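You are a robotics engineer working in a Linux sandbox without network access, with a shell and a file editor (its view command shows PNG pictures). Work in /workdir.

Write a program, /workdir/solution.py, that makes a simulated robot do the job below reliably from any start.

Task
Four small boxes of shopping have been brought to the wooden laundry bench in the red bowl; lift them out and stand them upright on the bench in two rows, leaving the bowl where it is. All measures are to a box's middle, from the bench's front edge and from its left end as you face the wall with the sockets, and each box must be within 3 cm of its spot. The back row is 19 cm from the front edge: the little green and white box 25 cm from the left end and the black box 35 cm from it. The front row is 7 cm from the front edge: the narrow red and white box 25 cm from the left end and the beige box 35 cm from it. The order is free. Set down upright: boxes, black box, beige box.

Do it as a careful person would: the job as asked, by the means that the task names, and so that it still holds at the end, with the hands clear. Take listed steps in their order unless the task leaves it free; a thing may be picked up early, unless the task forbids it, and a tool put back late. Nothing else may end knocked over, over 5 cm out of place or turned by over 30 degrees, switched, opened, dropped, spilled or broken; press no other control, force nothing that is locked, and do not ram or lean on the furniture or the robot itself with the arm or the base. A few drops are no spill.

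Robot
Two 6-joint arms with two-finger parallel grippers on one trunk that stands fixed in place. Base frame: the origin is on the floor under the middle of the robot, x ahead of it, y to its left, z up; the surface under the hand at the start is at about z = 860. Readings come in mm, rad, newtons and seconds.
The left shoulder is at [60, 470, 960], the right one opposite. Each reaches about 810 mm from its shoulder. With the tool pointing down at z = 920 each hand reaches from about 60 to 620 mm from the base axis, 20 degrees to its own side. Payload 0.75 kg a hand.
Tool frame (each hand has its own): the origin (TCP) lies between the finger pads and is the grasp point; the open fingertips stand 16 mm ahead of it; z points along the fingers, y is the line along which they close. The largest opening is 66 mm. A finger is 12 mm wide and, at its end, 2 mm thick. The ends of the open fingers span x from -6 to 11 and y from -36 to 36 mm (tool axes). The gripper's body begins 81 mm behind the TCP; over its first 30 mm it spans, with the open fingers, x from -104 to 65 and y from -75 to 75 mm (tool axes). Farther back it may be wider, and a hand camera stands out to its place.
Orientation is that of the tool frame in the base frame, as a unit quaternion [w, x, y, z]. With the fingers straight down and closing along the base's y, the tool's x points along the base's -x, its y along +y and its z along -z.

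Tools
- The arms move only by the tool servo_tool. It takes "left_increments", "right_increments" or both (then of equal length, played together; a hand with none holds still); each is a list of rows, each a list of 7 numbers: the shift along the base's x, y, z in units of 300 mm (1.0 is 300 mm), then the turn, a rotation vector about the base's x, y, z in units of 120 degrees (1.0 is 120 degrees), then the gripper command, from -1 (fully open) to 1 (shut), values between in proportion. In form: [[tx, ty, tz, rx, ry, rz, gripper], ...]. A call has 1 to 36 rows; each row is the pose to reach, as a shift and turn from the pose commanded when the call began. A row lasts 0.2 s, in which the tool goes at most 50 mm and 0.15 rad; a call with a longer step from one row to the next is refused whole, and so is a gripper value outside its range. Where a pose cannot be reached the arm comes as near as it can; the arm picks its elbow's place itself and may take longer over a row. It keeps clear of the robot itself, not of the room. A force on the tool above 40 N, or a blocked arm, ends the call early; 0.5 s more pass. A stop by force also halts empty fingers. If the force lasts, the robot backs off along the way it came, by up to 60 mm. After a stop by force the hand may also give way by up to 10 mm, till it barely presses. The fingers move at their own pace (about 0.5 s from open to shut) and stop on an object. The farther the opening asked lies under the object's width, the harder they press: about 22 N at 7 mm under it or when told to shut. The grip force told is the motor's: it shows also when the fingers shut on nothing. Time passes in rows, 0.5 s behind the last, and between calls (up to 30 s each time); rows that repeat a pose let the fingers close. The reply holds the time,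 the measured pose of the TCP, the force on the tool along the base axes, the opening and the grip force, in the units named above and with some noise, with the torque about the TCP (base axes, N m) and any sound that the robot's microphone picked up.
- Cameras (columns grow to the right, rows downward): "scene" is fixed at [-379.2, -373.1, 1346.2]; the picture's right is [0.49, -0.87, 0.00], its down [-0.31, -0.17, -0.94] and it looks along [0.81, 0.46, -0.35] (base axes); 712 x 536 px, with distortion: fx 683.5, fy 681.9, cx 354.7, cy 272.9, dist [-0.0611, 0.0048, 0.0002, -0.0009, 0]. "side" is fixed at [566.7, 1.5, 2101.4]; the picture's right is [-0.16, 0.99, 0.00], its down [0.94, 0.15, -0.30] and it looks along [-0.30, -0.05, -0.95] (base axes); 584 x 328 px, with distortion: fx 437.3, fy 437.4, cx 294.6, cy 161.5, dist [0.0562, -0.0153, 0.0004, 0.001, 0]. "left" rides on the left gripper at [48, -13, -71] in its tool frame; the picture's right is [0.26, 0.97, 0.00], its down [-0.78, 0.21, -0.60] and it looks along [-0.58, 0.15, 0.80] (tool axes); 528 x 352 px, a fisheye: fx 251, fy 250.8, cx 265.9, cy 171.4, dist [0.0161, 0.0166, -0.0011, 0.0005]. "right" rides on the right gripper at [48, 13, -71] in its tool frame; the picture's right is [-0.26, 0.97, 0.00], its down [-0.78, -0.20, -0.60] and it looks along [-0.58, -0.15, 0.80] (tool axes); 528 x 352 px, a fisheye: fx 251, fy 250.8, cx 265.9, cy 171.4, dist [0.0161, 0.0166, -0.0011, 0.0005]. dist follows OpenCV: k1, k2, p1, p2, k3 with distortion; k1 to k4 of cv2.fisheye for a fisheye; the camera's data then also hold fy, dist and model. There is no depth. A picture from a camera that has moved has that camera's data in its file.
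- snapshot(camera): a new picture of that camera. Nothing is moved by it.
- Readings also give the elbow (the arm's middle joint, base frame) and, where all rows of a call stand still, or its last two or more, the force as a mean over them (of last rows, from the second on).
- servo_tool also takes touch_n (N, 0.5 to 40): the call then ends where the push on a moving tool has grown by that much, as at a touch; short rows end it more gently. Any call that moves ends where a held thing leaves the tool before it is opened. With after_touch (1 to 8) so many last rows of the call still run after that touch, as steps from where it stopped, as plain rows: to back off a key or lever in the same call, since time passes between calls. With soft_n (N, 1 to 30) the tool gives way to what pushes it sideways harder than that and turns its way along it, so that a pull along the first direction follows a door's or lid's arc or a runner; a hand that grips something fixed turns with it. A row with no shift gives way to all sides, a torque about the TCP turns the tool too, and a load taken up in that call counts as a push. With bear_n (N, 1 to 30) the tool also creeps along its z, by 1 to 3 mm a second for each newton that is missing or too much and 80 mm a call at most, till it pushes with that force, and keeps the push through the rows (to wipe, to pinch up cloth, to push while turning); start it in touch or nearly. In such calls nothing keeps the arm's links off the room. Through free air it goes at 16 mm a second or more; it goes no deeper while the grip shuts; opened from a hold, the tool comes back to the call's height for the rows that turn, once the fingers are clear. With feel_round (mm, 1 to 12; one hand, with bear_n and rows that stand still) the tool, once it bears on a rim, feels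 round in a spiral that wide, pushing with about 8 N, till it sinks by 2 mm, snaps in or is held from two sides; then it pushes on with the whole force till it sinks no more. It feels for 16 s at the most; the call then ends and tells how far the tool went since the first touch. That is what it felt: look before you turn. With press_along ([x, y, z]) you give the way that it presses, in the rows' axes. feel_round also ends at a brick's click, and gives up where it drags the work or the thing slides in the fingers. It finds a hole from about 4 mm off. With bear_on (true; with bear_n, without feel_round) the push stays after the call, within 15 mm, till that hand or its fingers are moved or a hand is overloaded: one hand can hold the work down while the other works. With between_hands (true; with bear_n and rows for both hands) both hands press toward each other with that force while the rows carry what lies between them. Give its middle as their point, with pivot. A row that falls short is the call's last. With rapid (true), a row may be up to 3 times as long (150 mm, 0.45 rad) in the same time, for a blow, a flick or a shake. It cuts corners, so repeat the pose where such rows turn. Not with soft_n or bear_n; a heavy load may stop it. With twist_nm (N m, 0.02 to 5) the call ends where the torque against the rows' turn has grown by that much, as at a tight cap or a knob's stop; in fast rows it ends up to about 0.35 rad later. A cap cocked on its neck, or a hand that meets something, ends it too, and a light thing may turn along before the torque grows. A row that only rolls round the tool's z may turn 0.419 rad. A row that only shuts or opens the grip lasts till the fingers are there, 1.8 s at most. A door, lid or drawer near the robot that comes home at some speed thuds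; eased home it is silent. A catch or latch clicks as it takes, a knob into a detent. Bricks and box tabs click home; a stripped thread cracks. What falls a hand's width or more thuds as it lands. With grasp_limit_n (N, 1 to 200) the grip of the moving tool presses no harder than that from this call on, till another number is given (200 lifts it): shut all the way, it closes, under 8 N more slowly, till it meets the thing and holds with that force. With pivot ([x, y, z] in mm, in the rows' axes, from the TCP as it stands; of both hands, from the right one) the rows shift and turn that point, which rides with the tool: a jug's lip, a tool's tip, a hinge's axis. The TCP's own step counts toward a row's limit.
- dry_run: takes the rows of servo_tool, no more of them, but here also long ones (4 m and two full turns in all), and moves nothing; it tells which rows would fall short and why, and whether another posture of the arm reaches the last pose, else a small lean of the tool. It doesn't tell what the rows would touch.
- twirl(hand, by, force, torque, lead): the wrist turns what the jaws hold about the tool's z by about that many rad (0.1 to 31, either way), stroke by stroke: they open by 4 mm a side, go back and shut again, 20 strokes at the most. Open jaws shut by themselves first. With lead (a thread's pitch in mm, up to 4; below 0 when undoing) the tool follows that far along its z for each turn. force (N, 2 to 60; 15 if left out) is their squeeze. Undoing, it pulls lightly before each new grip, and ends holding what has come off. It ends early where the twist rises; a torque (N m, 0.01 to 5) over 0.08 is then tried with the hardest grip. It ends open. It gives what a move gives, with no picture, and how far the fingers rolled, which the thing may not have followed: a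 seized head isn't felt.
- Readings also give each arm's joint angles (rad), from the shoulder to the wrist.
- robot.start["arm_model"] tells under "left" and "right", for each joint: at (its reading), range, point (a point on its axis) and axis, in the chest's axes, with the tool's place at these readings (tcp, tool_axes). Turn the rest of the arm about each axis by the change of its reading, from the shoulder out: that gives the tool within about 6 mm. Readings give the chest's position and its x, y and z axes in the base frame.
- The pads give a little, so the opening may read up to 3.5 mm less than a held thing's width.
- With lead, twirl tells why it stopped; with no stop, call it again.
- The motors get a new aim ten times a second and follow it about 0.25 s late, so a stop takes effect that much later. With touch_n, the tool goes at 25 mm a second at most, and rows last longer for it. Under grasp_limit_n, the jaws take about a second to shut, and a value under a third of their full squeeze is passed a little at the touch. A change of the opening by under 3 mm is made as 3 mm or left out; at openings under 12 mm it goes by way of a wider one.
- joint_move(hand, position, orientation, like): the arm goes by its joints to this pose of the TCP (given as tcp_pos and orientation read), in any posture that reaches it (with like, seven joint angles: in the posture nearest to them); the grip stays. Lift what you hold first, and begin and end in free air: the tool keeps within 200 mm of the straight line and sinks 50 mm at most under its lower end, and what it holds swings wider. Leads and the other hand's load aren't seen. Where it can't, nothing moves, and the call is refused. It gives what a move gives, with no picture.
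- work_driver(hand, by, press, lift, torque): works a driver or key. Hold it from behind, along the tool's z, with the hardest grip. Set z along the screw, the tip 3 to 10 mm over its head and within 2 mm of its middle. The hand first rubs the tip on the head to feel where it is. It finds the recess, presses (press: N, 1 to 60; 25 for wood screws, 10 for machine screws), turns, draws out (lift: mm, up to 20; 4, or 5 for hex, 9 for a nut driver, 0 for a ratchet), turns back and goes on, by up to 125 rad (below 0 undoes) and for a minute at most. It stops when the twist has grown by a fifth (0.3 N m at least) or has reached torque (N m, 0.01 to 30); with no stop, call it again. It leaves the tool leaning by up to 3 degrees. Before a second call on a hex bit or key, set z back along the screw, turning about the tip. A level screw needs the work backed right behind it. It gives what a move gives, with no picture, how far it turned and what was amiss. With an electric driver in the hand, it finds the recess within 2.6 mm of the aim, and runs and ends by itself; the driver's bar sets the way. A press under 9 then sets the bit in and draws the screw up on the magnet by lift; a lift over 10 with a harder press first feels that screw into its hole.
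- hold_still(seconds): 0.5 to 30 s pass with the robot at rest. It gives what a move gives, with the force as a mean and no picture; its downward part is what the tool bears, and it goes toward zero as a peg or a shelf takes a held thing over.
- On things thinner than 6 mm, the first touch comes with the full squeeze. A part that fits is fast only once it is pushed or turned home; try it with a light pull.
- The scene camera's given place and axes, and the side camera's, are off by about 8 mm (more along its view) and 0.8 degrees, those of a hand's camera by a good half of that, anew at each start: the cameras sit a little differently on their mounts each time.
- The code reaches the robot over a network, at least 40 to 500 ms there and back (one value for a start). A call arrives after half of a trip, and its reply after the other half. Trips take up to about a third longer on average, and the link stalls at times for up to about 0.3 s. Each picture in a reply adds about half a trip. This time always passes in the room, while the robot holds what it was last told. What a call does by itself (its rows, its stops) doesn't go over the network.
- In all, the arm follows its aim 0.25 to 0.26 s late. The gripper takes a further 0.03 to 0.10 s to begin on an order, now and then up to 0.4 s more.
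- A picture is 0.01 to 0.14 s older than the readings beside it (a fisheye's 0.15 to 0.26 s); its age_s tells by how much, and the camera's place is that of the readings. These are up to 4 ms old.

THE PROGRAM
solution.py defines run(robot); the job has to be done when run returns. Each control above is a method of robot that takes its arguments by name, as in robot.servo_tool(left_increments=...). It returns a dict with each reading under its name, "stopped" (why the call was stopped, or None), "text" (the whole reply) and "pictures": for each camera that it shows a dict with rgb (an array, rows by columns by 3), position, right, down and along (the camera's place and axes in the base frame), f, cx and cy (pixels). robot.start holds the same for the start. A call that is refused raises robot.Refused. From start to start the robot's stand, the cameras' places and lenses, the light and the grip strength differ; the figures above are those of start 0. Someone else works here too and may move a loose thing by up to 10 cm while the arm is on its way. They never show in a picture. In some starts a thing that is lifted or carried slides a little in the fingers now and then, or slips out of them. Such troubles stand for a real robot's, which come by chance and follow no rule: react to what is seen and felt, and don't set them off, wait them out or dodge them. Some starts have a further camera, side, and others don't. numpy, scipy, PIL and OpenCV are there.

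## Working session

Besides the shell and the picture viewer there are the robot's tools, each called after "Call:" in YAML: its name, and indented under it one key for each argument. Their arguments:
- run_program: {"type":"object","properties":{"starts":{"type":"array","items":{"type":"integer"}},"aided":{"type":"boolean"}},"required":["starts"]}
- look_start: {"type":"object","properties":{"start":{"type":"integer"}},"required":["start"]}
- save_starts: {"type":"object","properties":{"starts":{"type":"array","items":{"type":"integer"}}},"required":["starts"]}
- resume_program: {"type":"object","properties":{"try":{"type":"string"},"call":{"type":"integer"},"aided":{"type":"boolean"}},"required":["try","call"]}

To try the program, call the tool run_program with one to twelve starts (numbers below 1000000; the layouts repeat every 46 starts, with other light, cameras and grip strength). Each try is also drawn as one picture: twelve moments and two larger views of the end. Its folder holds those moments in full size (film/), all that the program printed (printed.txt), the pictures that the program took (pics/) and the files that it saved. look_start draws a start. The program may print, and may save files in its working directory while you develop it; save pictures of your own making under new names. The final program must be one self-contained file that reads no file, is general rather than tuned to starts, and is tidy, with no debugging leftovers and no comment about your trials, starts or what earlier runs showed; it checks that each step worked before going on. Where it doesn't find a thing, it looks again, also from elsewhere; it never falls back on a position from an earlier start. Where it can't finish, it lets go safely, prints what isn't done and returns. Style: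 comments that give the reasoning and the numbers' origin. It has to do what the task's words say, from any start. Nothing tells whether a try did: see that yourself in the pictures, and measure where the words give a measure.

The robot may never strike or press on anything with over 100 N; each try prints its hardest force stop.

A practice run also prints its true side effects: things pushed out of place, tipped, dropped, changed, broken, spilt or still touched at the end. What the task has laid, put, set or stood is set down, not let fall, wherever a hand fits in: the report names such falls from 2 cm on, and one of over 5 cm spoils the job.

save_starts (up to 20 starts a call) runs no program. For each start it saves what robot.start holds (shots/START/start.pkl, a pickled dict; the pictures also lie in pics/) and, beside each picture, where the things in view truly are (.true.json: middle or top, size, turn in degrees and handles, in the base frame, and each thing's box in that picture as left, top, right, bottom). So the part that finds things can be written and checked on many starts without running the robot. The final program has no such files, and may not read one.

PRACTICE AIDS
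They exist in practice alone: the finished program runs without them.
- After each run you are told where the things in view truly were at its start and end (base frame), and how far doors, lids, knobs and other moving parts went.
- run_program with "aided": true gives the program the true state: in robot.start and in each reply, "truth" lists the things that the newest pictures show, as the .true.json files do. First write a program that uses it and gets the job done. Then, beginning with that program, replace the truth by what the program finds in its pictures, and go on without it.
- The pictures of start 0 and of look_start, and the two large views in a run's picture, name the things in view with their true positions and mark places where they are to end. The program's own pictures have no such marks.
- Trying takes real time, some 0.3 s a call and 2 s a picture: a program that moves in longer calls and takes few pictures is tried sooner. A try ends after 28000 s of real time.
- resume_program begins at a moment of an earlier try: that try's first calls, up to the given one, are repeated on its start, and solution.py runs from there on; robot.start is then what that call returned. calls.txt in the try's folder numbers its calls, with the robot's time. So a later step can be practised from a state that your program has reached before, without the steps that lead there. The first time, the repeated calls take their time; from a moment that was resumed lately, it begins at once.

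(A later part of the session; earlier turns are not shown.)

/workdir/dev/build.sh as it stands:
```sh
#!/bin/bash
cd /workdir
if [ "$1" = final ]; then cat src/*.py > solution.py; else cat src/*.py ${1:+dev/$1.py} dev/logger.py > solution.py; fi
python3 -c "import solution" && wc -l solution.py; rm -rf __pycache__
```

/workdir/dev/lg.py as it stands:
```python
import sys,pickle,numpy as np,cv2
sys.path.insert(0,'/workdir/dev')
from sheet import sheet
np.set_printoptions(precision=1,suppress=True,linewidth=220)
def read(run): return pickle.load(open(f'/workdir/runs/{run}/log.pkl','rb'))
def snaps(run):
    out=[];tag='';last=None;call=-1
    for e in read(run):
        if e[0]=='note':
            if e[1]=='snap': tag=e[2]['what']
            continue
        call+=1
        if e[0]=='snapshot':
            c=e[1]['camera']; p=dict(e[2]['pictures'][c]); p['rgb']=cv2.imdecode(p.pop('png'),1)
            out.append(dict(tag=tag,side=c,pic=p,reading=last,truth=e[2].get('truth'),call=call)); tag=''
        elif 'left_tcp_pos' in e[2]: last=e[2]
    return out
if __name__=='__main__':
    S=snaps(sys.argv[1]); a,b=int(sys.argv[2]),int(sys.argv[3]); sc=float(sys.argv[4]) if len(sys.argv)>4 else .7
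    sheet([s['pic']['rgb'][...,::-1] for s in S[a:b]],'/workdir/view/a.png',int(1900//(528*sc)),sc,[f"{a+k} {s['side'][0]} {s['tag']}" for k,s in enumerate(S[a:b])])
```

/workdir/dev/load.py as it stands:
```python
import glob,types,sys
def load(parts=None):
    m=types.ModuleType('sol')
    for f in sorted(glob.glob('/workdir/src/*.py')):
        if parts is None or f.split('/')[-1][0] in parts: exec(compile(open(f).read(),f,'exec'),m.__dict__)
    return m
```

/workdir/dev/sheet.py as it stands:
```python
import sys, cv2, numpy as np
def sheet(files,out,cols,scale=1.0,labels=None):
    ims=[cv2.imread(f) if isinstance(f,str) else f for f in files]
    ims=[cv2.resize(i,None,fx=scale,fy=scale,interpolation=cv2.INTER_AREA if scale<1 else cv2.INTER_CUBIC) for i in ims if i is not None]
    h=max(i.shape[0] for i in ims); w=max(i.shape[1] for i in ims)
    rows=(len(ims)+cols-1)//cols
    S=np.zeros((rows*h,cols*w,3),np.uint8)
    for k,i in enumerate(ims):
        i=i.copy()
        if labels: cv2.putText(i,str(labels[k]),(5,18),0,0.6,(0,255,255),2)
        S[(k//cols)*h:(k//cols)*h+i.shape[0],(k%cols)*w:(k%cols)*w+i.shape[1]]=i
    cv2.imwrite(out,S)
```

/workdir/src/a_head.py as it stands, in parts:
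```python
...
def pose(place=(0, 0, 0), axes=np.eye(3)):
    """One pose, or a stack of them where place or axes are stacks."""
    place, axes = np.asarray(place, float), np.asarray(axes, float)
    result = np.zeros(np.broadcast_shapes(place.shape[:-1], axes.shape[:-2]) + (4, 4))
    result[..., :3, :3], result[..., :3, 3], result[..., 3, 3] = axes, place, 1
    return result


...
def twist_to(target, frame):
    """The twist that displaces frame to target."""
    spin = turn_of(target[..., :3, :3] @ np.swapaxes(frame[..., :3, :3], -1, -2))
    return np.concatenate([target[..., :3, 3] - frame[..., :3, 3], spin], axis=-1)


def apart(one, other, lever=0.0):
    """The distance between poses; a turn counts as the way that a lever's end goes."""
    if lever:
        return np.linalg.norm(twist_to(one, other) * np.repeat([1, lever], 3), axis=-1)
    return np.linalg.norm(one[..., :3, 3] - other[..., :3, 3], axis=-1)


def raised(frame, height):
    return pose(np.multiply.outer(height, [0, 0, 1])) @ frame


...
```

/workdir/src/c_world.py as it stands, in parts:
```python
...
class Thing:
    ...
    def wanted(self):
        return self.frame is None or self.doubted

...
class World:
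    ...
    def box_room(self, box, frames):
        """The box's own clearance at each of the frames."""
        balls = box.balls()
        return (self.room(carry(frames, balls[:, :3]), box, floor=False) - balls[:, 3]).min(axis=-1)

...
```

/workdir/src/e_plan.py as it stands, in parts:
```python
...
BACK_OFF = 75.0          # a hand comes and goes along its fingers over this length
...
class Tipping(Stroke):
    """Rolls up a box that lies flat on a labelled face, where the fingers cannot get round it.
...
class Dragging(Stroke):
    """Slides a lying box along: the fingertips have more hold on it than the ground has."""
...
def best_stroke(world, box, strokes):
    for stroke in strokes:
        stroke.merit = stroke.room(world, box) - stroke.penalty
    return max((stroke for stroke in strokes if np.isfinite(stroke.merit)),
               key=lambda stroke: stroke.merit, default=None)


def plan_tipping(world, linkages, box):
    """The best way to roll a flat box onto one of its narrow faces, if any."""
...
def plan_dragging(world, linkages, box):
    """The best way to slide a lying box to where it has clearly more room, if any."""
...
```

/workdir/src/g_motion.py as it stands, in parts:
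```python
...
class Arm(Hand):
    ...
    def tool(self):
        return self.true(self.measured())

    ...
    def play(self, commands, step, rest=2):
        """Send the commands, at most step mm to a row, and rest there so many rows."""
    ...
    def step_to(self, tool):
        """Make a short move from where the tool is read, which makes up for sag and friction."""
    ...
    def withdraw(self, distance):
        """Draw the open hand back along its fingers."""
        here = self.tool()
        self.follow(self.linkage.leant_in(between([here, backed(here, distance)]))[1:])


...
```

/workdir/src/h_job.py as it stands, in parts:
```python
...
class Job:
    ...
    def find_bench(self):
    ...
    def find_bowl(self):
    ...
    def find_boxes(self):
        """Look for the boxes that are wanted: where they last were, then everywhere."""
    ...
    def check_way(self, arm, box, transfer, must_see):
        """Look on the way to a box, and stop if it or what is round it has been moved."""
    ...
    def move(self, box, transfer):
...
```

```bash
cd /workdir; sed -n '/def stroke_over/,/def move/p' src/h_job.py; cat > dev/exp11.py <<'EOF'


# ---- development: roll a flat box up again and again
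NAME='green'; COUNT=16
_TRUE={'black':'black dye box','red':'laces box','green':'floss box','beige':'plasters box'}
def _truth(arm): return [t for t in arm.reading['truth'] if t['name']==_TRUE[NAME]][0]
def _stroke(self,arm,box,stroke):
    for _ in range(3):
        if apart(arm.tool(), box.frame @ stroke.grip) > 2:
            arm.step_to(box.frame @ stroke.grip)
            self.check_way(arm, box, stroke, must_see=False)
    box.doubted, box.set_down = True, False
    draw, push = np.array([stroke.draw, stroke.push]) @ box.frame[:3, :3].T
    arm.step_to(raised(box.frame @ stroke.grip, -stroke.HOVER - 1))
    arm.play([raised(arm.command, -4)], 4)
    start = arm.tool(); n=np.linalg.norm(draw); hs=[]
    for _ in range(16):
        if twist_to(arm.tool(), start)[:3] @ draw < SHARE[0] * draw @ draw:
            arm.play([pose(draw / 7) @ arm.command], 4, rest=0)
            hs.append((round(twist_to(arm.tool(), start)[:3] @ draw/n),round(np.diff(_truth(arm)['foot_top_z'])[0])))
    arm.play([pose(push) @ arm.command], 25)
    box.frame = stroke.place
    arm.withdraw(BACK_OFF)
    if isinstance(stroke,Tipping): print('end' if abs(stroke.draw[2])>1 else 'side',SHARE[0],hs[-3:],'->',np.diff(_truth(arm)['foot_top_z']))
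Job.stroke_over=_stroke; SHARE=[.95]
def run(robot):
    st=robot.start; st.setdefault('pictures',{})
    for s in ('left','right'): st['pictures'][s]=robot.snapshot(camera=s)['pictures'][s]
    job=Job(robot); job.find_bench(); job.find_bowl(); w=job.world; L=[a.linkage for a in job.arms]
    box=[b for b in w.boxes if b.name==NAME][0]; box.doubted=True; k=0
    for _ in range(3*COUNT):
        job.find_boxes()
        if box.wanted() or k>=COUNT: break
        if abs(box.frame[2,0])>.9:
            t=plan_dragging(w,L,box); SHARE[0]=.95
            if not t:
                ways=itertools.product(L,np.eye(3)[1+k%2:2+k%2],(1,-1),(5,10,15))
                t=best_stroke(w,box,[Tipping(l,box,s*a,n) for l,a,s,n in ways]) or plan_tipping(w,L,box); SHARE[0]=(.6,.8)[k//2%2]; k+=1
        else:
            d=box.frame[:3,0]*[1,1,0]; SHARE[0]=.95
            d=max((d,-d),key=lambda d:w.box_room(box,(pose(60*d)@box.frame)[None])[0])
            t=best_stroke(w,box,[Dragging(l,box,d*box.size[0]*1.3,0,y,n) for l in L for y in np.radians(range(0,360,30)) for n in (-10,10,30)])
        if not t: print('no plan'); break
        job.move(box,t)
EOF
dev/build.sh exp11; python3 dev/show.py 033_start84 t | head -5
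```

```text
    def stroke_over(self, arm, box, stroke):
        """Press on the lying box, and slide it or roll it up; the fingertips are just over it."""
        for _ in range(3):
            if apart(arm.tool(), box.frame @ stroke.grip) > 2:
                arm.step_to(box.frame @ stroke.grip)
                self.check_way(arm, box, stroke, must_see=False)
        box.doubted, box.set_down = True, False      # till it is seen how it has come to rest
        draw, push = np.array([stroke.draw, stroke.push]) @ box.frame[:3, :3].T
        # The soft arm presses with about 1 N for each mm that it is sent too deep.
        arm.step_to(raised(box.frame @ stroke.grip, -stroke.HOVER - 1))
        arm.play([raised(arm.command, -4)], 4)
        # Friction makes the hand trail, so it is drawn on bit by bit till it has come far enough.
        start = arm.tool()
        for _ in range(16):
            if twist_to(arm.tool(), start)[:3] @ draw < 0.95 * draw @ draw:
                arm.play([pose(draw / 7) @ arm.command], 4, rest=0)
        arm.play([pose(push) @ arm.command], 25)
        box.frame = stroke.place
        arm.withdraw(BACK_OFF)

    def move(self, box, transfer):
1848 solution.py
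[20] t=411 beige right room 15 [ 319. -205.  938.] y-90 l-0 -> [270.  32. 934.] y-91 l-0
[44] t=491 black left room 22 [397.  22. 923.] y-90 l15 -> [281. 241. 923.] y-90 l15
[70] t=580 green right room 17 [ 328. -141.  908.] y95 l30 -> [400.  87. 904.] y60 l30
[82] t=641 green right room 22 [ 317. -166.  912.] y95 l15 -> [ 321. -211.  862.] y95 l75
[111] t=708 green right room 22 [ 317. -156.  912.] y93 l15 -> [ 320. -201.  862.] y93 l75
```

```bash
cd /workdir; grep -n -E " (4[89][0-9]|50[0-9])\.[0-9] s" runs/033_start84/calls.txt | head -14; head -3 runs/033_start84/calls.txt; grep -E " (5[67][0-9])\.[0-9] s" runs/034_start76/calls.txt
```

```text
173:173 481.4 s servo_tool
174:174 483.0 s servo_tool
175:175 484.4 s servo_tool
176:176 485.8 s servo_tool
177:177 488.1 s servo_tool
178:178 490.7 s servo_tool
179:179 490.9 s snapshot
1 3.4 s servo_tool
2 6.3 s servo_tool
3 6.5 s snapshot
211 563.5 s servo_tool
212 563.8 s snapshot
213 567.6 s servo_tool
214 568.0 s snapshot
215 572.0 s servo_tool
216 572.4 s snapshot
```

Call:
resume_program:
  try: "033_start84"
  call: 179
  aided: true

```text
start 84: the program ran to its end; ended at 2174 s after 870 calls; force stops 2, the hardest at 41 N; side effects: floss box tipped; floss box was dropped, not set down; picture: runs/036_start84/film.png
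truly, at the start (base frame, mm): laces box middle [315.0, -110.0, 924.0], turned -90.0 degrees; laundry bench top [441.0, -520.0, 860.0], turned -90.0 degrees; floss box middle [405.0, -110.0, 899.0], turned -90.0 degrees; black dye box middle [405.0, -200.0, 914.0], turned -90.0 degrees; plasters box middle [315.0, -200.0, 914.0], turned -90.0 degrees; washing up bowl middle [360.0, -200.0, 935.0], turned 0.0 degrees; comb middle [520.0, 20.0, 862.0], turned -90.0 degrees; toothbrush middle [620.0, -192.0, 869.0], turned -180.0 degrees; rechargeable battery middle [580.0, -350.0, 885.0], turned -90.0 degrees; rechargeable battery middle [565.0, -390.0, 885.0], turned -90.0 degrees; folded glasses middle [570.0, 240.0, 881.0], turned -90.0 degrees; rechargeable battery middle [580.0, -430.0, 885.0], turned -90.0 degrees; wristwatch middle [620.0, 70.0, 865.0], turned -90.0 degrees; ultraviolet steriliser start button middle [707.0, -190.0, 900.0], slid to -0.0 (shut 0.0, open 3.0); laundry bench left top drawer middle [399.0, 75.0, 659.0], slid to 0.0 (shut 0.0, open 390.0)
truly, at the end (base frame, mm): laces box middle [273.0, 133.0, 920.0], turned 180.0 degrees; laundry bench top [441.0, -520.0, 860.0], turned -90.0 degrees; floss box middle [335.0, -220.0, 876.0], turned -95.0 degrees; black dye box middle [393.0, 28.0, 910.0], turned -90.0 degrees; plasters box middle [262.0, 37.0, 910.0], turned -91.0 degrees; washing up bowl middle [361.0, -200.0, 935.0], turned 0.0 degrees; mouth guard middle [530.0, -170.0, 865.0], turned -90.0 degrees; rechargeable battery middle [580.0, -350.0, 885.0], turned -90.0 degrees; rechargeable battery middle [565.0, -390.0, 885.0], turned -90.0 degrees; rechargeable battery middle [580.0, -430.0, 885.0], turned -90.0 degrees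; bathroom door handle middle [240.0, 709.0, 1009.0], turned to -0.0 degrees (shut 0.0, open 40.0); toothbrush middle [620.0, -192.0, 869.0], turned -180.0 degrees; door latch bolt middle [145.0, 706.0, 1009.0], slid to -0.0 (shut 0.0, open 9.0); folded glasses middle [570.0, 240.0, 881.0], turned -90.0 degrees; ultraviolet steriliser start button middle [707.0, -190.0, 900.0], slid to -0.0 (shut 0.0, open 3.0); handkerchief middle [554.0, -565.0, 861.0], its own corners [[469.0, -476.0, 862.0], [465.0, -639.0, 862.0], [629.0, -649.0, 861.0], [634.0, -484.0, 862.0]], 100% lying open
truly, parts that move: ultraviolet steriliser start button slides from 0 (shut) to 3 (open) mm: -0 at the start, -0 to -0 on the way, -0 at the end; laundry bench left top drawer slides from 0 (shut) to 390 (open) mm: 0 at the start, 0 to 0 on the way, 0 at the end; bathroom door handle turns from 0 (shut) to 40 (open) degrees: -0 at the start, -0 to -0 on the way, -0 at the end; door latch bolt slides from 0 (shut) to 9 (open) mm: -0 at the start, -0 to -0 on the way, -0 at the end; bathroom door turns from 0 (shut) to 100 (open) degrees: 92 at the start, 92 to 92 on the way, 92 at the end; electric toothbrush button slides from 0 (shut) to 3 (open) mm: -0 at the start, -0 to -0 on the way, -0 at the end; electric toothbrush head turns from 0 (shut) to 360 (open) degrees: -0 at the start, -0 to -0 on the way, -0 at the end; ultrasonic cleaner start button slides from 0 (shut) to 3 (open) mm: -0 at the start, -0 to -0 on the way, -0 at the end
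Trying again: the right arm was stopped in row 3 (right hand): the force on the tool passed its limit at 40 N (the readings are from after the stop); the commanded pose is now the measured one.
end 0.6 [(5, 41), (6, 44), (8, 48)] -> [70.]
side 0.8 [(8, 41), (10, 44), (12, 48)] -> [50.]
Trying again: a box slipped out of the right hand.
Trying again: the fingers did not get round the green box.
Trying again: the right arm was stopped in row 3 (right hand): the force on the tool passed its limit at 41 N (the readings are from after the stop); the commanded pose is now the measured one.
end 0.6 [(5, 34), (7, 37), (8, 42)] -> [70.]
side 0.8 [(7, 36), (8, 38), (12, 44)] -> [50.]
end 0.8 [(6, 44), (8, 49), (10, 54)] -> [70.]
side 0.6 [(6, 39), (7, 42), (10, 45)] -> [50.]
Trying again: there is too little room at the green box.
side 0.8 [(7, 40), (10, 46), (12, 49)] -> [50.]
end 0.8 [(8, 45), (9, 42), (12, 48)] -> [70.]
side 0.6 [(4, 33), (5, 36), (8, 41)] -> [50.]
end 0.6 [(5, 42), (7, 47), (10, 53)] -> [70.]
side 0.8 [(8, 42), (10, 45), (11, 53)] -> [25.]
end 0.8 [(8, 25), (9, 25), (12, 25)] -> [25.]
```

```bash
cd /workdir; export OMP_NUM_THREADS=1; python3 dev/show.py 036_start84 txr | cut -c1-150 | head -36; cat > /tmp/t.py <<'EOF'
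import sys; sys.path.insert(0,'/workdir/dev')
from lg import *
L=[e for e in read('036_start84') if e[0]!='note']
for i,e in enumerate(L):
    if e[2].get('stopped'):
        print('--',e[2]['stopped'][:60])
        for j in range(i-5,i+1):
            r=L[j][2]
            if L[j][0]=='servo_tool':
                t=[x for x in r['truth'] if x['name']=='floss box']; print(j,len(L[j][1].get('right_increments',[])),np.array(r['right_tcp_pos']),np.array(r['right_wrist_force']),r['right_width'],[(x['centre'],x['foot_top_z']) for x in t])
EOF
python3 /tmp/t.py
```

```text
   !! call 16 out of reach 
      recover red true [273.0, 133.0, 920.0] tilt 0 high [120.] NOT FOUND
      recover green true [311.0, -137.0, 876.0] tilt 90 high [25.] err [ 7. -3.  0.] up [-1.  0. -0.] votes [0.56, 0.52, 0.52]
      recover beige true [262.0, 37.0, 910.0] tilt 0 high [100.] NOT FOUND
      recover red true [273.0, 133.0, 920.0] tilt 0 high [120.] NOT FOUND
      recover beige true [262.0, 37.0, 910.0] tilt 0 high [100.] NOT FOUND
      recover red true [273.0, 133.0, 920.0] tilt 0 high [120.] err [ 6. -1.  0.] up [0. 0. 1.] votes [0.98, 0.0, 0.78]
      recover beige true [262.0, 37.0, 910.0] tilt 0 high [100.] err [ 7. -1.  0.] up [0. 0. 1.] votes [0.0, 0.0, 0.0]
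[40] t=656 green right room 22 [ 322. -144.  910.] y120 l30 -> [ 337. -189.  910.] y120 l30
      recover green true [328.0, -200.0, 876.0] tilt 90 high [25.] err [7. 4. 0.] up [-1.  0. -0.] votes [0.43, 0.44, 0.36]
[71] t=742 green right room 21 [ 338. -221.  912.] y97 l5 -> [ 344. -269.  865.] y97 l85
   !! call 92 stopped in row 3 (right hand): the force on the tool passed its limit at 40 N (the reading 
   ** [92] ('the right arm was stopped in row 3 (right hand): the force on the tool passed its limit at 40 N (the readings are from after the stop); t
      recover green true [327.0, -204.0, 876.0] tilt 90 high [26.] err [9. 3. 0.] up [-1.  0. -0.] votes [0.55, 0.41, 0.36]
[100] t=792 green right room 22 [ 372. -197.  912.] y-174 l15 -> [ 418. -192.  862.] y-174 l75
      recover green true [358.0, -200.0, 899.0] tilt 0 high [70.] err [6. 0. 0.] up [0. 0. 1.] votes [0.0, 0.0, 0.0]
[131] t=850 green right room 22 [ 360. -200.  957.] y0 l10 -> [ 328. -203.  957.] y0 l10
      recover green true [316.0, -205.0, 876.0] tilt 90 high [26.] err [7. 2. 0.] up [-1.  0. -0.] votes [0.44, 0.38, 0.33]
[159] t=899 green right room 22 [ 321. -179.  912.] y-85 l5 -> [ 317. -130.  865.] y-85 l85
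      recover green true [314.0, -183.0, 889.0] tilt 90 high [50.] err [6. 4. 0.] up [0. 1. 0.] votes [0.83, 0.0, 0.54]
[189] t=952 green right room 22 [ 316. -179.  937.] y-0 l10 -> [ 319. -212.  937.] y-0 l10
   !! call 209 stopped in row 2 (right hand): the held thing left the tool; the commanded pose is now the 
   ** [209] ('a box slipped out of the right hand',)
      recover green true [317.0, -204.0, 876.0] tilt 90 high [26.] err [7. 2. 0.] up [-1.  0. -0.] votes [0.5, 0.4, 0.34]
[217] t=1002 green right room 22 [ 361. -202.  912.] y180 l15 -> [ 407. -202.  862.] y180 l75
   ** [228] ('the fingers did not get round the green box',)
      recover green true [345.0, -151.0, 876.0] tilt 90 high [26.] err [8. 1. 0.] up [-1.  0. -0.] votes [0.96, 0.01, 0.44]
[237] t=1048 green right room 22 [ 349. -152.  912.] y30 l10 -> [ 349. -182.  912.] y30 l10
      recover green true [342.0, -189.0, 876.0] tilt 90 high [26.] err [7. 2. 0.] up [-1.  0. -0.] votes [0.58, 0.43, 0.35]
[267] t=1100 green right room 22 [ 349. -213.  912.] y90 l10 -> [ 349. -260.  863.] y90 l80
   !! call 289 stopped in row 3 (right hand): the force on the tool passed its limit at 41 N (the reading 
   ** [289] ('the right arm was stopped in row 3 (right hand): the force on the tool passed its limit at 41 N (the readings are from after the stop); 
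      recover green true [340.0, -195.0, 876.0] tilt 90 high [26.] err [8. 2. 0.] up [-1.  0. -0.] votes [0.57, 0.43, 0.35]
[297] t=1152 green right room 22 [ 385. -192.  912.] y-178 l15 -> [ 430. -191.  862.] y-178 l75
      recover green true [376.0, -194.0, 899.0] tilt 0 high [70.] err [ 6.  0. -0.] up [0. 0. 1.] votes [0.63, 0.0, 0.0]
[332] t=1214 green right room 22 [ 378. -194.  957.] y-0 l10 -> [ 345. -194.  957.] y-0 l10
-- stopped in row 3 (right hand): the force on the tool passed 
87 1 [ 328.3 -224.   907.4] [ 6.8  7.5 15.5] 30.1 [([328.0, -200.0, 878.0], [863.0, 893.0])]
88 1 [ 328.4 -224.8  907.2] [ 7.6  9.1 14.9] 30.1 [([328.0, -201.0, 879.0], [863.0, 894.0])]
89 1 [ 328.5 -226.1  907.3] [ 8.1  9.8 14.6] 29.9 [([328.0, -202.0, 880.0], [863.0, 896.0])]
90 1 [ 328.6 -226.5  907.2] [ 7.1  9.9 15. ] 30.1 [([328.0, -202.0, 880.0], [863.0, 896.0])]
91 1 [ 329.  -229.9  907.5] [ 6.1  8.9 16.4] 30.1 [([328.0, -205.0, 882.0], [863.0, 901.0])]
92 3 [ 329.  -226.7  906.5] [-4.2 -3.2  1.8] 30.2 [([328.0, -202.0, 878.0], [863.0, 893.0])]
-- stopped in row 2 (right hand): the held thing left the tool;
204 2 [ 311.2 -189.4  930.4] [ 4.2  9.8 16.2] 15.7 [([315.0, -185.0, 889.0], [863.0, 915.0])]
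205 2 [ 311.9 -195.6  930.1] [ 2.9  8.2 16.4] 15.3 [([316.0, -188.0, 890.0], [863.0, 917.0])]
206 2 [ 312.7 -199.5  930.1] [ 4.1  9.  17.3] 15.3 [([317.0, -190.0, 891.0], [863.0, 918.0])]
207 2 [ 313.3 -207.1  928.8] [ 5.   8.  16.1] 14.8 [([317.0, -195.0, 891.0], [863.0, 919.0])]
208 2 [ 313.9 -213.1  926.6] [ 3.8  5.6 12.9] 14.6 [([318.0, -199.0, 890.0], [863.0, 918.0])]
209 2 [ 313.1 -219.8  922. ] [0.5 2.3 1.1] 12.8 [([317.0, -204.0, 876.0], [863.0, 889.0])]
-- stopped in row 3 (right hand): the force on the tool passed 
284 1 [ 341.6 -213.2  907.3] [ 4.5  6.4 19.7] 30.1 [([342.0, -188.0, 877.0], [863.0, 891.0])]
285 1 [ 341.7 -216.1  906.6] [ 5.6  6.2 17.5] 30.1 [([342.0, -190.0, 880.0], [863.0, 897.0])]
286 1 [ 342.  -216.6  906.4] [ 6.8  7.7 17.6] 29.9 [([342.0, -191.0, 880.0], [863.0, 898.0])]
287 1 [ 342.  -218.2  906.6] [ 6.5  8.2 17.3] 29.9 [([342.0, -192.0, 881.0], [863.0, 900.0])]
288 1 [ 342.3 -220.7  906.6] [ 7.2  5.9 16.9] 29.9 [([342.0, -194.0, 884.0], [863.0, 905.0])]
289 3 [ 342.7 -217.7  906.7] [-4.7 -2.4  2.4] 30.1 [([343.0, -191.0, 881.0], [863.0, 898.0])]
```

```bash
cd /workdir; ls src dev; wc -l src/*; cat dev/build.sh; cat src/h_job.py
```

```text
dev:
aided1.py
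benchbias.py
benchfit.py
build.sh
calls.py
cam.py
colours.pkl
colours.py
dist.py
dropper.py
dropper2.py
dropper3.py
dropper4.py
ed.py
edgeview.py
errfit.py
exp1.py
exp10.py
exp11.py
exp2.py
exp3.py
exp4.py
exp5.py
exp6.py
exp7.py
exp8.py
exp9.py
faces.py
fingerfit.py
flatplan.py
forces.py
fullplan.py
handtest.py
kin.py
labels.py
labels2.py
labels3.py
labels4.py
last.py
lastplan.py
leanplan.py
lg.py
load.py
logger.py
lyingplan.py
mounts.pkl
mover.py
negtest.py
ordertest.py
overlay.py
plandiag.py
plantest.py
rectest.py
replay.py
replay0.py
sheet.py
show.py
showlog.py
sidecol.py
slides.py
sub.py
tips.py
tiptrace.py
topview.py
tri.py
true_005_start1.pkl
true_005_start2.pkl
true_005_start3.pkl
truecam.py
why.py

src:
a_head.py
b_picture.py
c_world.py
d_arm.py
e_plan.py
f_belief.py
g_motion.py
h_job.py
  133 src/a_head.py
  185 src/b_picture.py
  213 src/c_world.py
  137 src/d_arm.py
  362 src/e_plan.py
  298 src/f_belief.py
  122 src/g_motion.py
  306 src/h_job.py
 1756 total
#!/bin/bash
cd /workdir
if [ "$1" = final ]; then cat src/*.py > solution.py; else cat src/*.py ${1:+dev/$1.py} dev/logger.py > solution.py; fi
python3 -c "import solution" && wc -l solution.py; rm -rf __pycache__


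# ---------------------------------------------------------------- doing the job

ON_SPOT = 13.0           # of the 30 mm allowed, the rest is left for errors of measurement
NEAR = 52.0              # backed off this far, the fingertips are still clear of a box's top


class Job:
    def __init__(self, robot):
        self.world = World()
        self.left, self.right = self.arms = [Arm(robot, side) for side in ("left", "right")]
        self.belief = Belief(self.world, self.arms)

    # ---- looking

    def look(self, arm):
        return self.belief.take_in(arm.view(), searching=())

    def view_of(self, arm, target, distance, yaw, slant=0):
        """A view of a place from as near that slant as the arm manages; None if from none."""
        for tried in sorted((4, 12, 20, 30, 40), key=lambda other: abs(other - slant)):
            tool = viewpoint(target, distance, yaw, tried)
            if arm.linkage.reaches(tool[None])[0] and self.has_room(arm, tool):
                self.make_way_for(arm)
                arm.travel(tool)
                return arm.view()
        return None

    def look_at(self, arm, target, distance, yaw, searching=()):
        """Look at a place from steeply above; returns what is seen."""
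        view = self.view_of(arm, target, distance, yaw)
        return self.belief.take_in(view, searching) if view else []

    def has_room(self, arm, tool):
        if self.world.bowl.wanted() or self.world.bench.wanted():
            # The way down is known to be free only over the bare end of the bench.
            return tool[2, 3] > RIM_Z + 40 or arm is self.left
        return arm.linkage.room(self.world, tool[None], arm.opening)[0] > AMPLE_ROOM

    def make_way_for(self, arm):
        """The other hand waits high up before its own shoulder, clear of the work."""
        other = self.left if arm is self.right else self.right
        x, y, _ = other.linkage.shoulder
        rest = pose((x + 250, 0.9 * y, TRAVEL_Z + 40), hand_axes(0, 0.1))
        if apart(other.tool(), rest) > 50:
            other.travel(rest)

    def find_bench(self):
        bench = self.world.bench
        for y, yaw in itertools.product((260, 380, 140, 500), (0, -50)):
            if bench not in self.look_at(self.left, (290, y, BENCH_Z), 340, yaw, [bench]):
                continue
            # From other heights and sides a tilt of the hand can be told from a shift.
            inside = carry(bench.frame, np.array([[75.0, -75, 0]]))[0]
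            if sum(bench in self.look_at(self.left, inside, distance, turned)
                   for distance, turned in ((200, -75), (200, 30), (320, -40))) >= 2:
                return
            bench.frame = None
        raise Stopped("the bench's corner was not found")

    def find_bowl(self):
        bowl = self.world.bowl
        for y, yaw in itertools.product((-200, -340, -60), (0, 50)):
            if bowl not in self.look_at(self.right, (350, y, RIM_Z - 50), 290, yaw, [bowl]):
                continue
            middle = bowl.frame[:3, 3] + [0, 0, 100]
            if sum(bowl in self.look_at(self.right, middle, distance, turned, self.world.boxes)
                   for distance, turned in ((280, 0), (250, 50), (250, 90))) >= 2:
                return
            for thing in (bowl, *self.world.boxes):
                thing.frame = None
        raise Stopped("the bowl was not found")

    def survey(self, place):
        """Look at a place from above and, for the labels, aslant; search it for wanted boxes."""
        arm, inward = (self.left, -1) if place[1] > 0 else (self.right, 1)
        views = []
        for yaw, slant in ((-30, 30), (20, 4), (80, 30), (50, 20), (-5, 20), (110, 12)):
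            if len(views) < 3 and (view := self.view_of(arm, place, 260, inward * yaw, slant)):
                self.belief.take_in(view, searching=())
                views.append(view)
        for box in self.world.boxes:
            if box.wanted() and len(views) > 1:
                self.belief.recover(views, box)

    def find_boxes(self):
        """Look for the boxes that are wanted: where they last were, then everywhere."""
        for box in self.world.known_boxes():
            if box.doubted:
                self.survey(box.frame[:3, 3])
            if box.doubted:
                box.frame = None
        rows = carry(self.world.bench.frame, grid([130], (-300, -420, -150), [40]))
        for place in (self.world.bowl.frame[:3, 3] + [0, 0, 60], *rows):
            if any(box.wanted() for box in self.world.boxes):
                self.survey(place)

    # ---- handling

    def left_over(self):
        """The boxes that are not known to have been stood on their spots."""
        return [box for box in self.world.boxes
                if box.wanted() or not (box.set_down and box.upright())
                or apart(box.frame, self.world.spots(box)[0]) > ON_SPOT]

    def check_way(self, arm, box, transfer, must_see):
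        """Look on the way to a box, and stop if it or what is round it has been moved."""
        if box not in self.look(arm) and must_see:
            box.doubted = True
        for thing in self.world.things:
            if thing.doubted and thing.frame is not None:
                thing.telling += 15      # or a half-hidden neighbour might hold the work up for ever
                raise Stopped(f"{thing} is not where it was")
        if transfer.room(self.world, box) < LEAST_ROOM - 3:
            raise Stopped(f"there is too little room at {box}")

    def reach_for(self, arm, box, transfer):
        """Bring the open fingers round the box, looking again at each stage."""
        arm.opening = transfer.opening
        arm.travel(way_out(arm.linkage, box.frame @ transfer.grip)[-1])
        self.check_way(arm, box, transfer, must_see=False)
        hover = arm.linkage.leant_in(backed(box.frame @ transfer.grip, BACK_OFF))
        arm.follow(between([arm.tool(), hover])[1:])
        self.check_way(arm, box, transfer, must_see=True)
        for distance in (64, NEAR):
            arm.step_to(backed(box.frame @ transfer.grip, distance))
        for _ in range(5):
            self.check_way(arm, box, transfer, must_see=True)
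            aim = backed(box.frame @ transfer.grip, NEAR)
            miss = twist_to(arm.tool(), aim).reshape(2, 3) @ aim[:3, :3]
            # The narrowest play is 8 mm a side; a twist about the fingers uses it up too.
            if abs(miss[0, 1]) + 15 * abs(miss[1, 2]) < 3.5 and abs(miss[0, 0]) < 7:
                break
            arm.step_to(aim)
        else:
            raise Stopped(f"the fingers did not line up with {box}")
        for distance in (36, 18, 0, 0):
            if apart(arm.tool(), box.frame @ transfer.grip) > 6:
                arm.step_to(backed(box.frame @ transfer.grip, distance))
        self.look(arm)
        if box.doubted or apart(arm.tool(), box.frame @ transfer.grip) > 12:
            raise Stopped(f"the fingers did not get round {box}")

    def pinch(self, arm, box):
        """Shut the fingers on the box; returns its frame in the tool's."""
        held = inverse(arm.tool()) @ box.frame
        box.doubted, box.set_down = True, False      # till it is seen to stand again
        arm.grip(0)
        # The pads centre the box between them and square it to their faces.
        held = squared(held, [0, 1, 0])
        held[1, 3] = 0
        self.check_hold(arm, box, held)
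        return held

    def check_hold(self, arm, box, held):
        # The pads give a little, so the opening reads up to 3.5 mm under the box's width.
        if not -6 < arm.width() - np.abs(held[1, :3]) @ box.size < 4:
            raise Stopped(f"{box} is not in the fingers")

    def look_at_load(self, arm, box, held):
        """The box's frame in the tool's, as it is now: it may have slid or swung."""
        self.check_hold(arm, box, held)
        return seen_in_hand(arm.view().picture, arm.mount, box, held, -arm.tool()[2, :3])

    def carry_to(self, arm, box, held, place):
        """Lift the box and take it to just over the place; returns how it is held, and the place."""
        for leg in range(5):
            path, _ = way_across(self.world, arm.linkage, box, inverse(held), arm.tool() @ held, place)
            if path is None:
                raise Blocked(f"there is no way on with {box}")
            # The first leg ends at the top of the lift, the others 28 mm over the place.
            heights = (path @ held)[:, 2, 3]
            high = np.flatnonzero(heights > min(heights.max() - 3, place[2, 3] + 28))
            end = high[-1] if leg else np.argmax(heights > heights.max() - 3)
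            arm.follow(path[1:max(end, 1) + 1])
            before, held = held, self.look_at_load(arm, box, held)
            frame = arm.tool() @ held
            rest = self.world.settled(box, frame)
            if apart(held, before) > 16 and apart(frame, rest, 50) < 12:
                return held, rest        # it has slid down till it rests: grip it anew
            if not leg and rounded_distance(inverse(held)[:3, 3], box.size / 2) > 0:
                # It hangs by the fingertips: put it back, and as it hangs if it will stay up so.
                place = box.frame
                if min(frame[2, 2], place[2, 2]) > 0.96:
                    over = (box.height(frame) - box.height(place)) / 2
                    return held, raised(pose(place[:3, 3], frame[:3, :3]), over)
            if apart(held, before, 70) > 16:
                place = plan_landing(self.world, arm.linkage, box, inverse(held), frame, place)
            elif leg:
                break
        return held, place

    def set_down(self, arm, box, held, place):
        """Set the held box down at the place, let go and draw back."""
        over = (arm.tool() @ held)[2, 3] - place[2, 3]
        # The last step goes a little too deep, so that the box is not let fall.
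        for height in (22, 12, 4, -3, -3, -3):
            with contextlib.suppress(Blocked):       # by the bench, or by friction alone
                arm.step_to(raised(place, min(height, max(over, 4))) @ inverse(held))
            frame = arm.tool() @ held
            if height < 0 and frame[2, 3] - place[2, 3] < 5:
                break
        self.check_hold(arm, box, held)
        arm.grip(min(OPEN, arm.width() + 28))
        box.set_down = True
        self.belief.put(box, self.world.settled(box, frame), arm, arm.measured())
        arm.withdraw(BACK_OFF)
        # A box that had fallen is looked over once more, to be sure of its top end.
        box.doubted = box not in self.look(arm) or box.tumbled

    def deliver(self, arm, box, held, goal):
        """Set the held box down at its goal; failing that where it came from, or right below."""
        for place in (goal, box.frame):
            try:
                held, place = self.carry_to(arm, box, held, place)
                break
            except Blocked as reason:
                print(f"Turning back with {box}: {reason}.")
                held = self.look_at_load(arm, box, held)
                place = self.world.settled(box, arm.tool() @ held)
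        self.set_down(arm, box, held, place)

    def stroke_over(self, arm, box, stroke):
        """Press on the lying box, and slide it or roll it up; the fingertips are just over it."""
        for _ in range(3):
            if apart(arm.tool(), box.frame @ stroke.grip) > 2:
                arm.step_to(box.frame @ stroke.grip)
                self.check_way(arm, box, stroke, must_see=False)
        box.doubted, box.set_down = True, False      # till it is seen how it has come to rest
        draw, push = np.array([stroke.draw, stroke.push]) @ box.frame[:3, :3].T
        # The soft arm presses with about 1 N for each mm that it is sent too deep.
        arm.step_to(raised(box.frame @ stroke.grip, -stroke.HOVER - 1))
        arm.play([raised(arm.command, -4)], 4)
        # Friction makes the hand trail, so it is drawn on bit by bit till it has come far enough.
        start = arm.tool()
        for _ in range(16):
            if twist_to(arm.tool(), start)[:3] @ draw < 0.95 * draw @ draw:
                arm.play([pose(draw / 7) @ arm.command], 4, rest=0)
        arm.play([pose(push) @ arm.command], 25)
        box.frame = stroke.place
        arm.withdraw(BACK_OFF)

    def move(self, box, transfer):
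        arm = self.left if transfer.linkage is self.left.linkage else self.right
        # The bench's place gets surer with every look, and the box's goal goes with it.
        goal = inverse(self.world.bench.frame) @ transfer.place
        self.make_way_for(arm)
        try:
            self.reach_for(arm, box, transfer)
            if isinstance(transfer, Stroke):
                self.stroke_over(arm, box, transfer)
            else:
                self.deliver(arm, box, self.pinch(arm, box), self.world.bench.frame @ goal)
        except Stopped as reason:
            print(f"Trying again: {reason}.")
            if arm.opening == 0:
                # What has slipped out lies somewhere under the hand.
                box.tumbled = True
                box.frame = self.world.settled(box, pose(arm.tool()[:3, 3], box.frame[:3, :3]))
            arm.grip(transfer.opening)
            if self.world.room(arm.tool()[None, :3, 3])[0] < 45:
                arm.withdraw(BACK_OFF)

    def check_rows(self):
        """See each box, together with the bench's edges, from two sides or more."""
        middle = carry(self.world.bench.frame, np.array([[130.0, -290, 70]]))[0]
        seen = []
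        for yaw in (-90, -30, 20):
            if not set(self.world.boxes) <= set(seen) or yaw < 0:
                seen += self.look_at(self.left, middle, 280, yaw)
        for box in self.world.boxes:
            box.doubted |= box not in seen

    def work(self):
        self.find_bench()
        second_looks = 2
        # Four boxes take up to eight transfers; twice as many again allow for mishaps.
        for _ in range(24):
            if self.world.bowl.wanted():
                self.find_bowl()
            self.find_boxes()
            waiting = [box for box in self.left_over() if not box.wanted()]
            if not self.left_over():
                self.check_rows()
                if not self.left_over():
                    return
            elif move := next_move(self.world, [arm.linkage for arm in self.arms], waiting):
                self.move(*move)
            elif second_looks:
                second_looks -= 1
                for box in waiting:
                    box.doubted = True
            else:
                raise Stopped("what is left was not found, or has no safe grip")
        raise Stopped("too many tries")


def run(robot):
    job = Job(robot)
    try:
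        job.work()
    except (Stopped, robot.Refused) as reason:
        print(f"Not done ({reason}). Not on its spot: {', '.join(map(str, job.left_over()))}.")
    else:
        print("All four boxes stand on their spots.")
```

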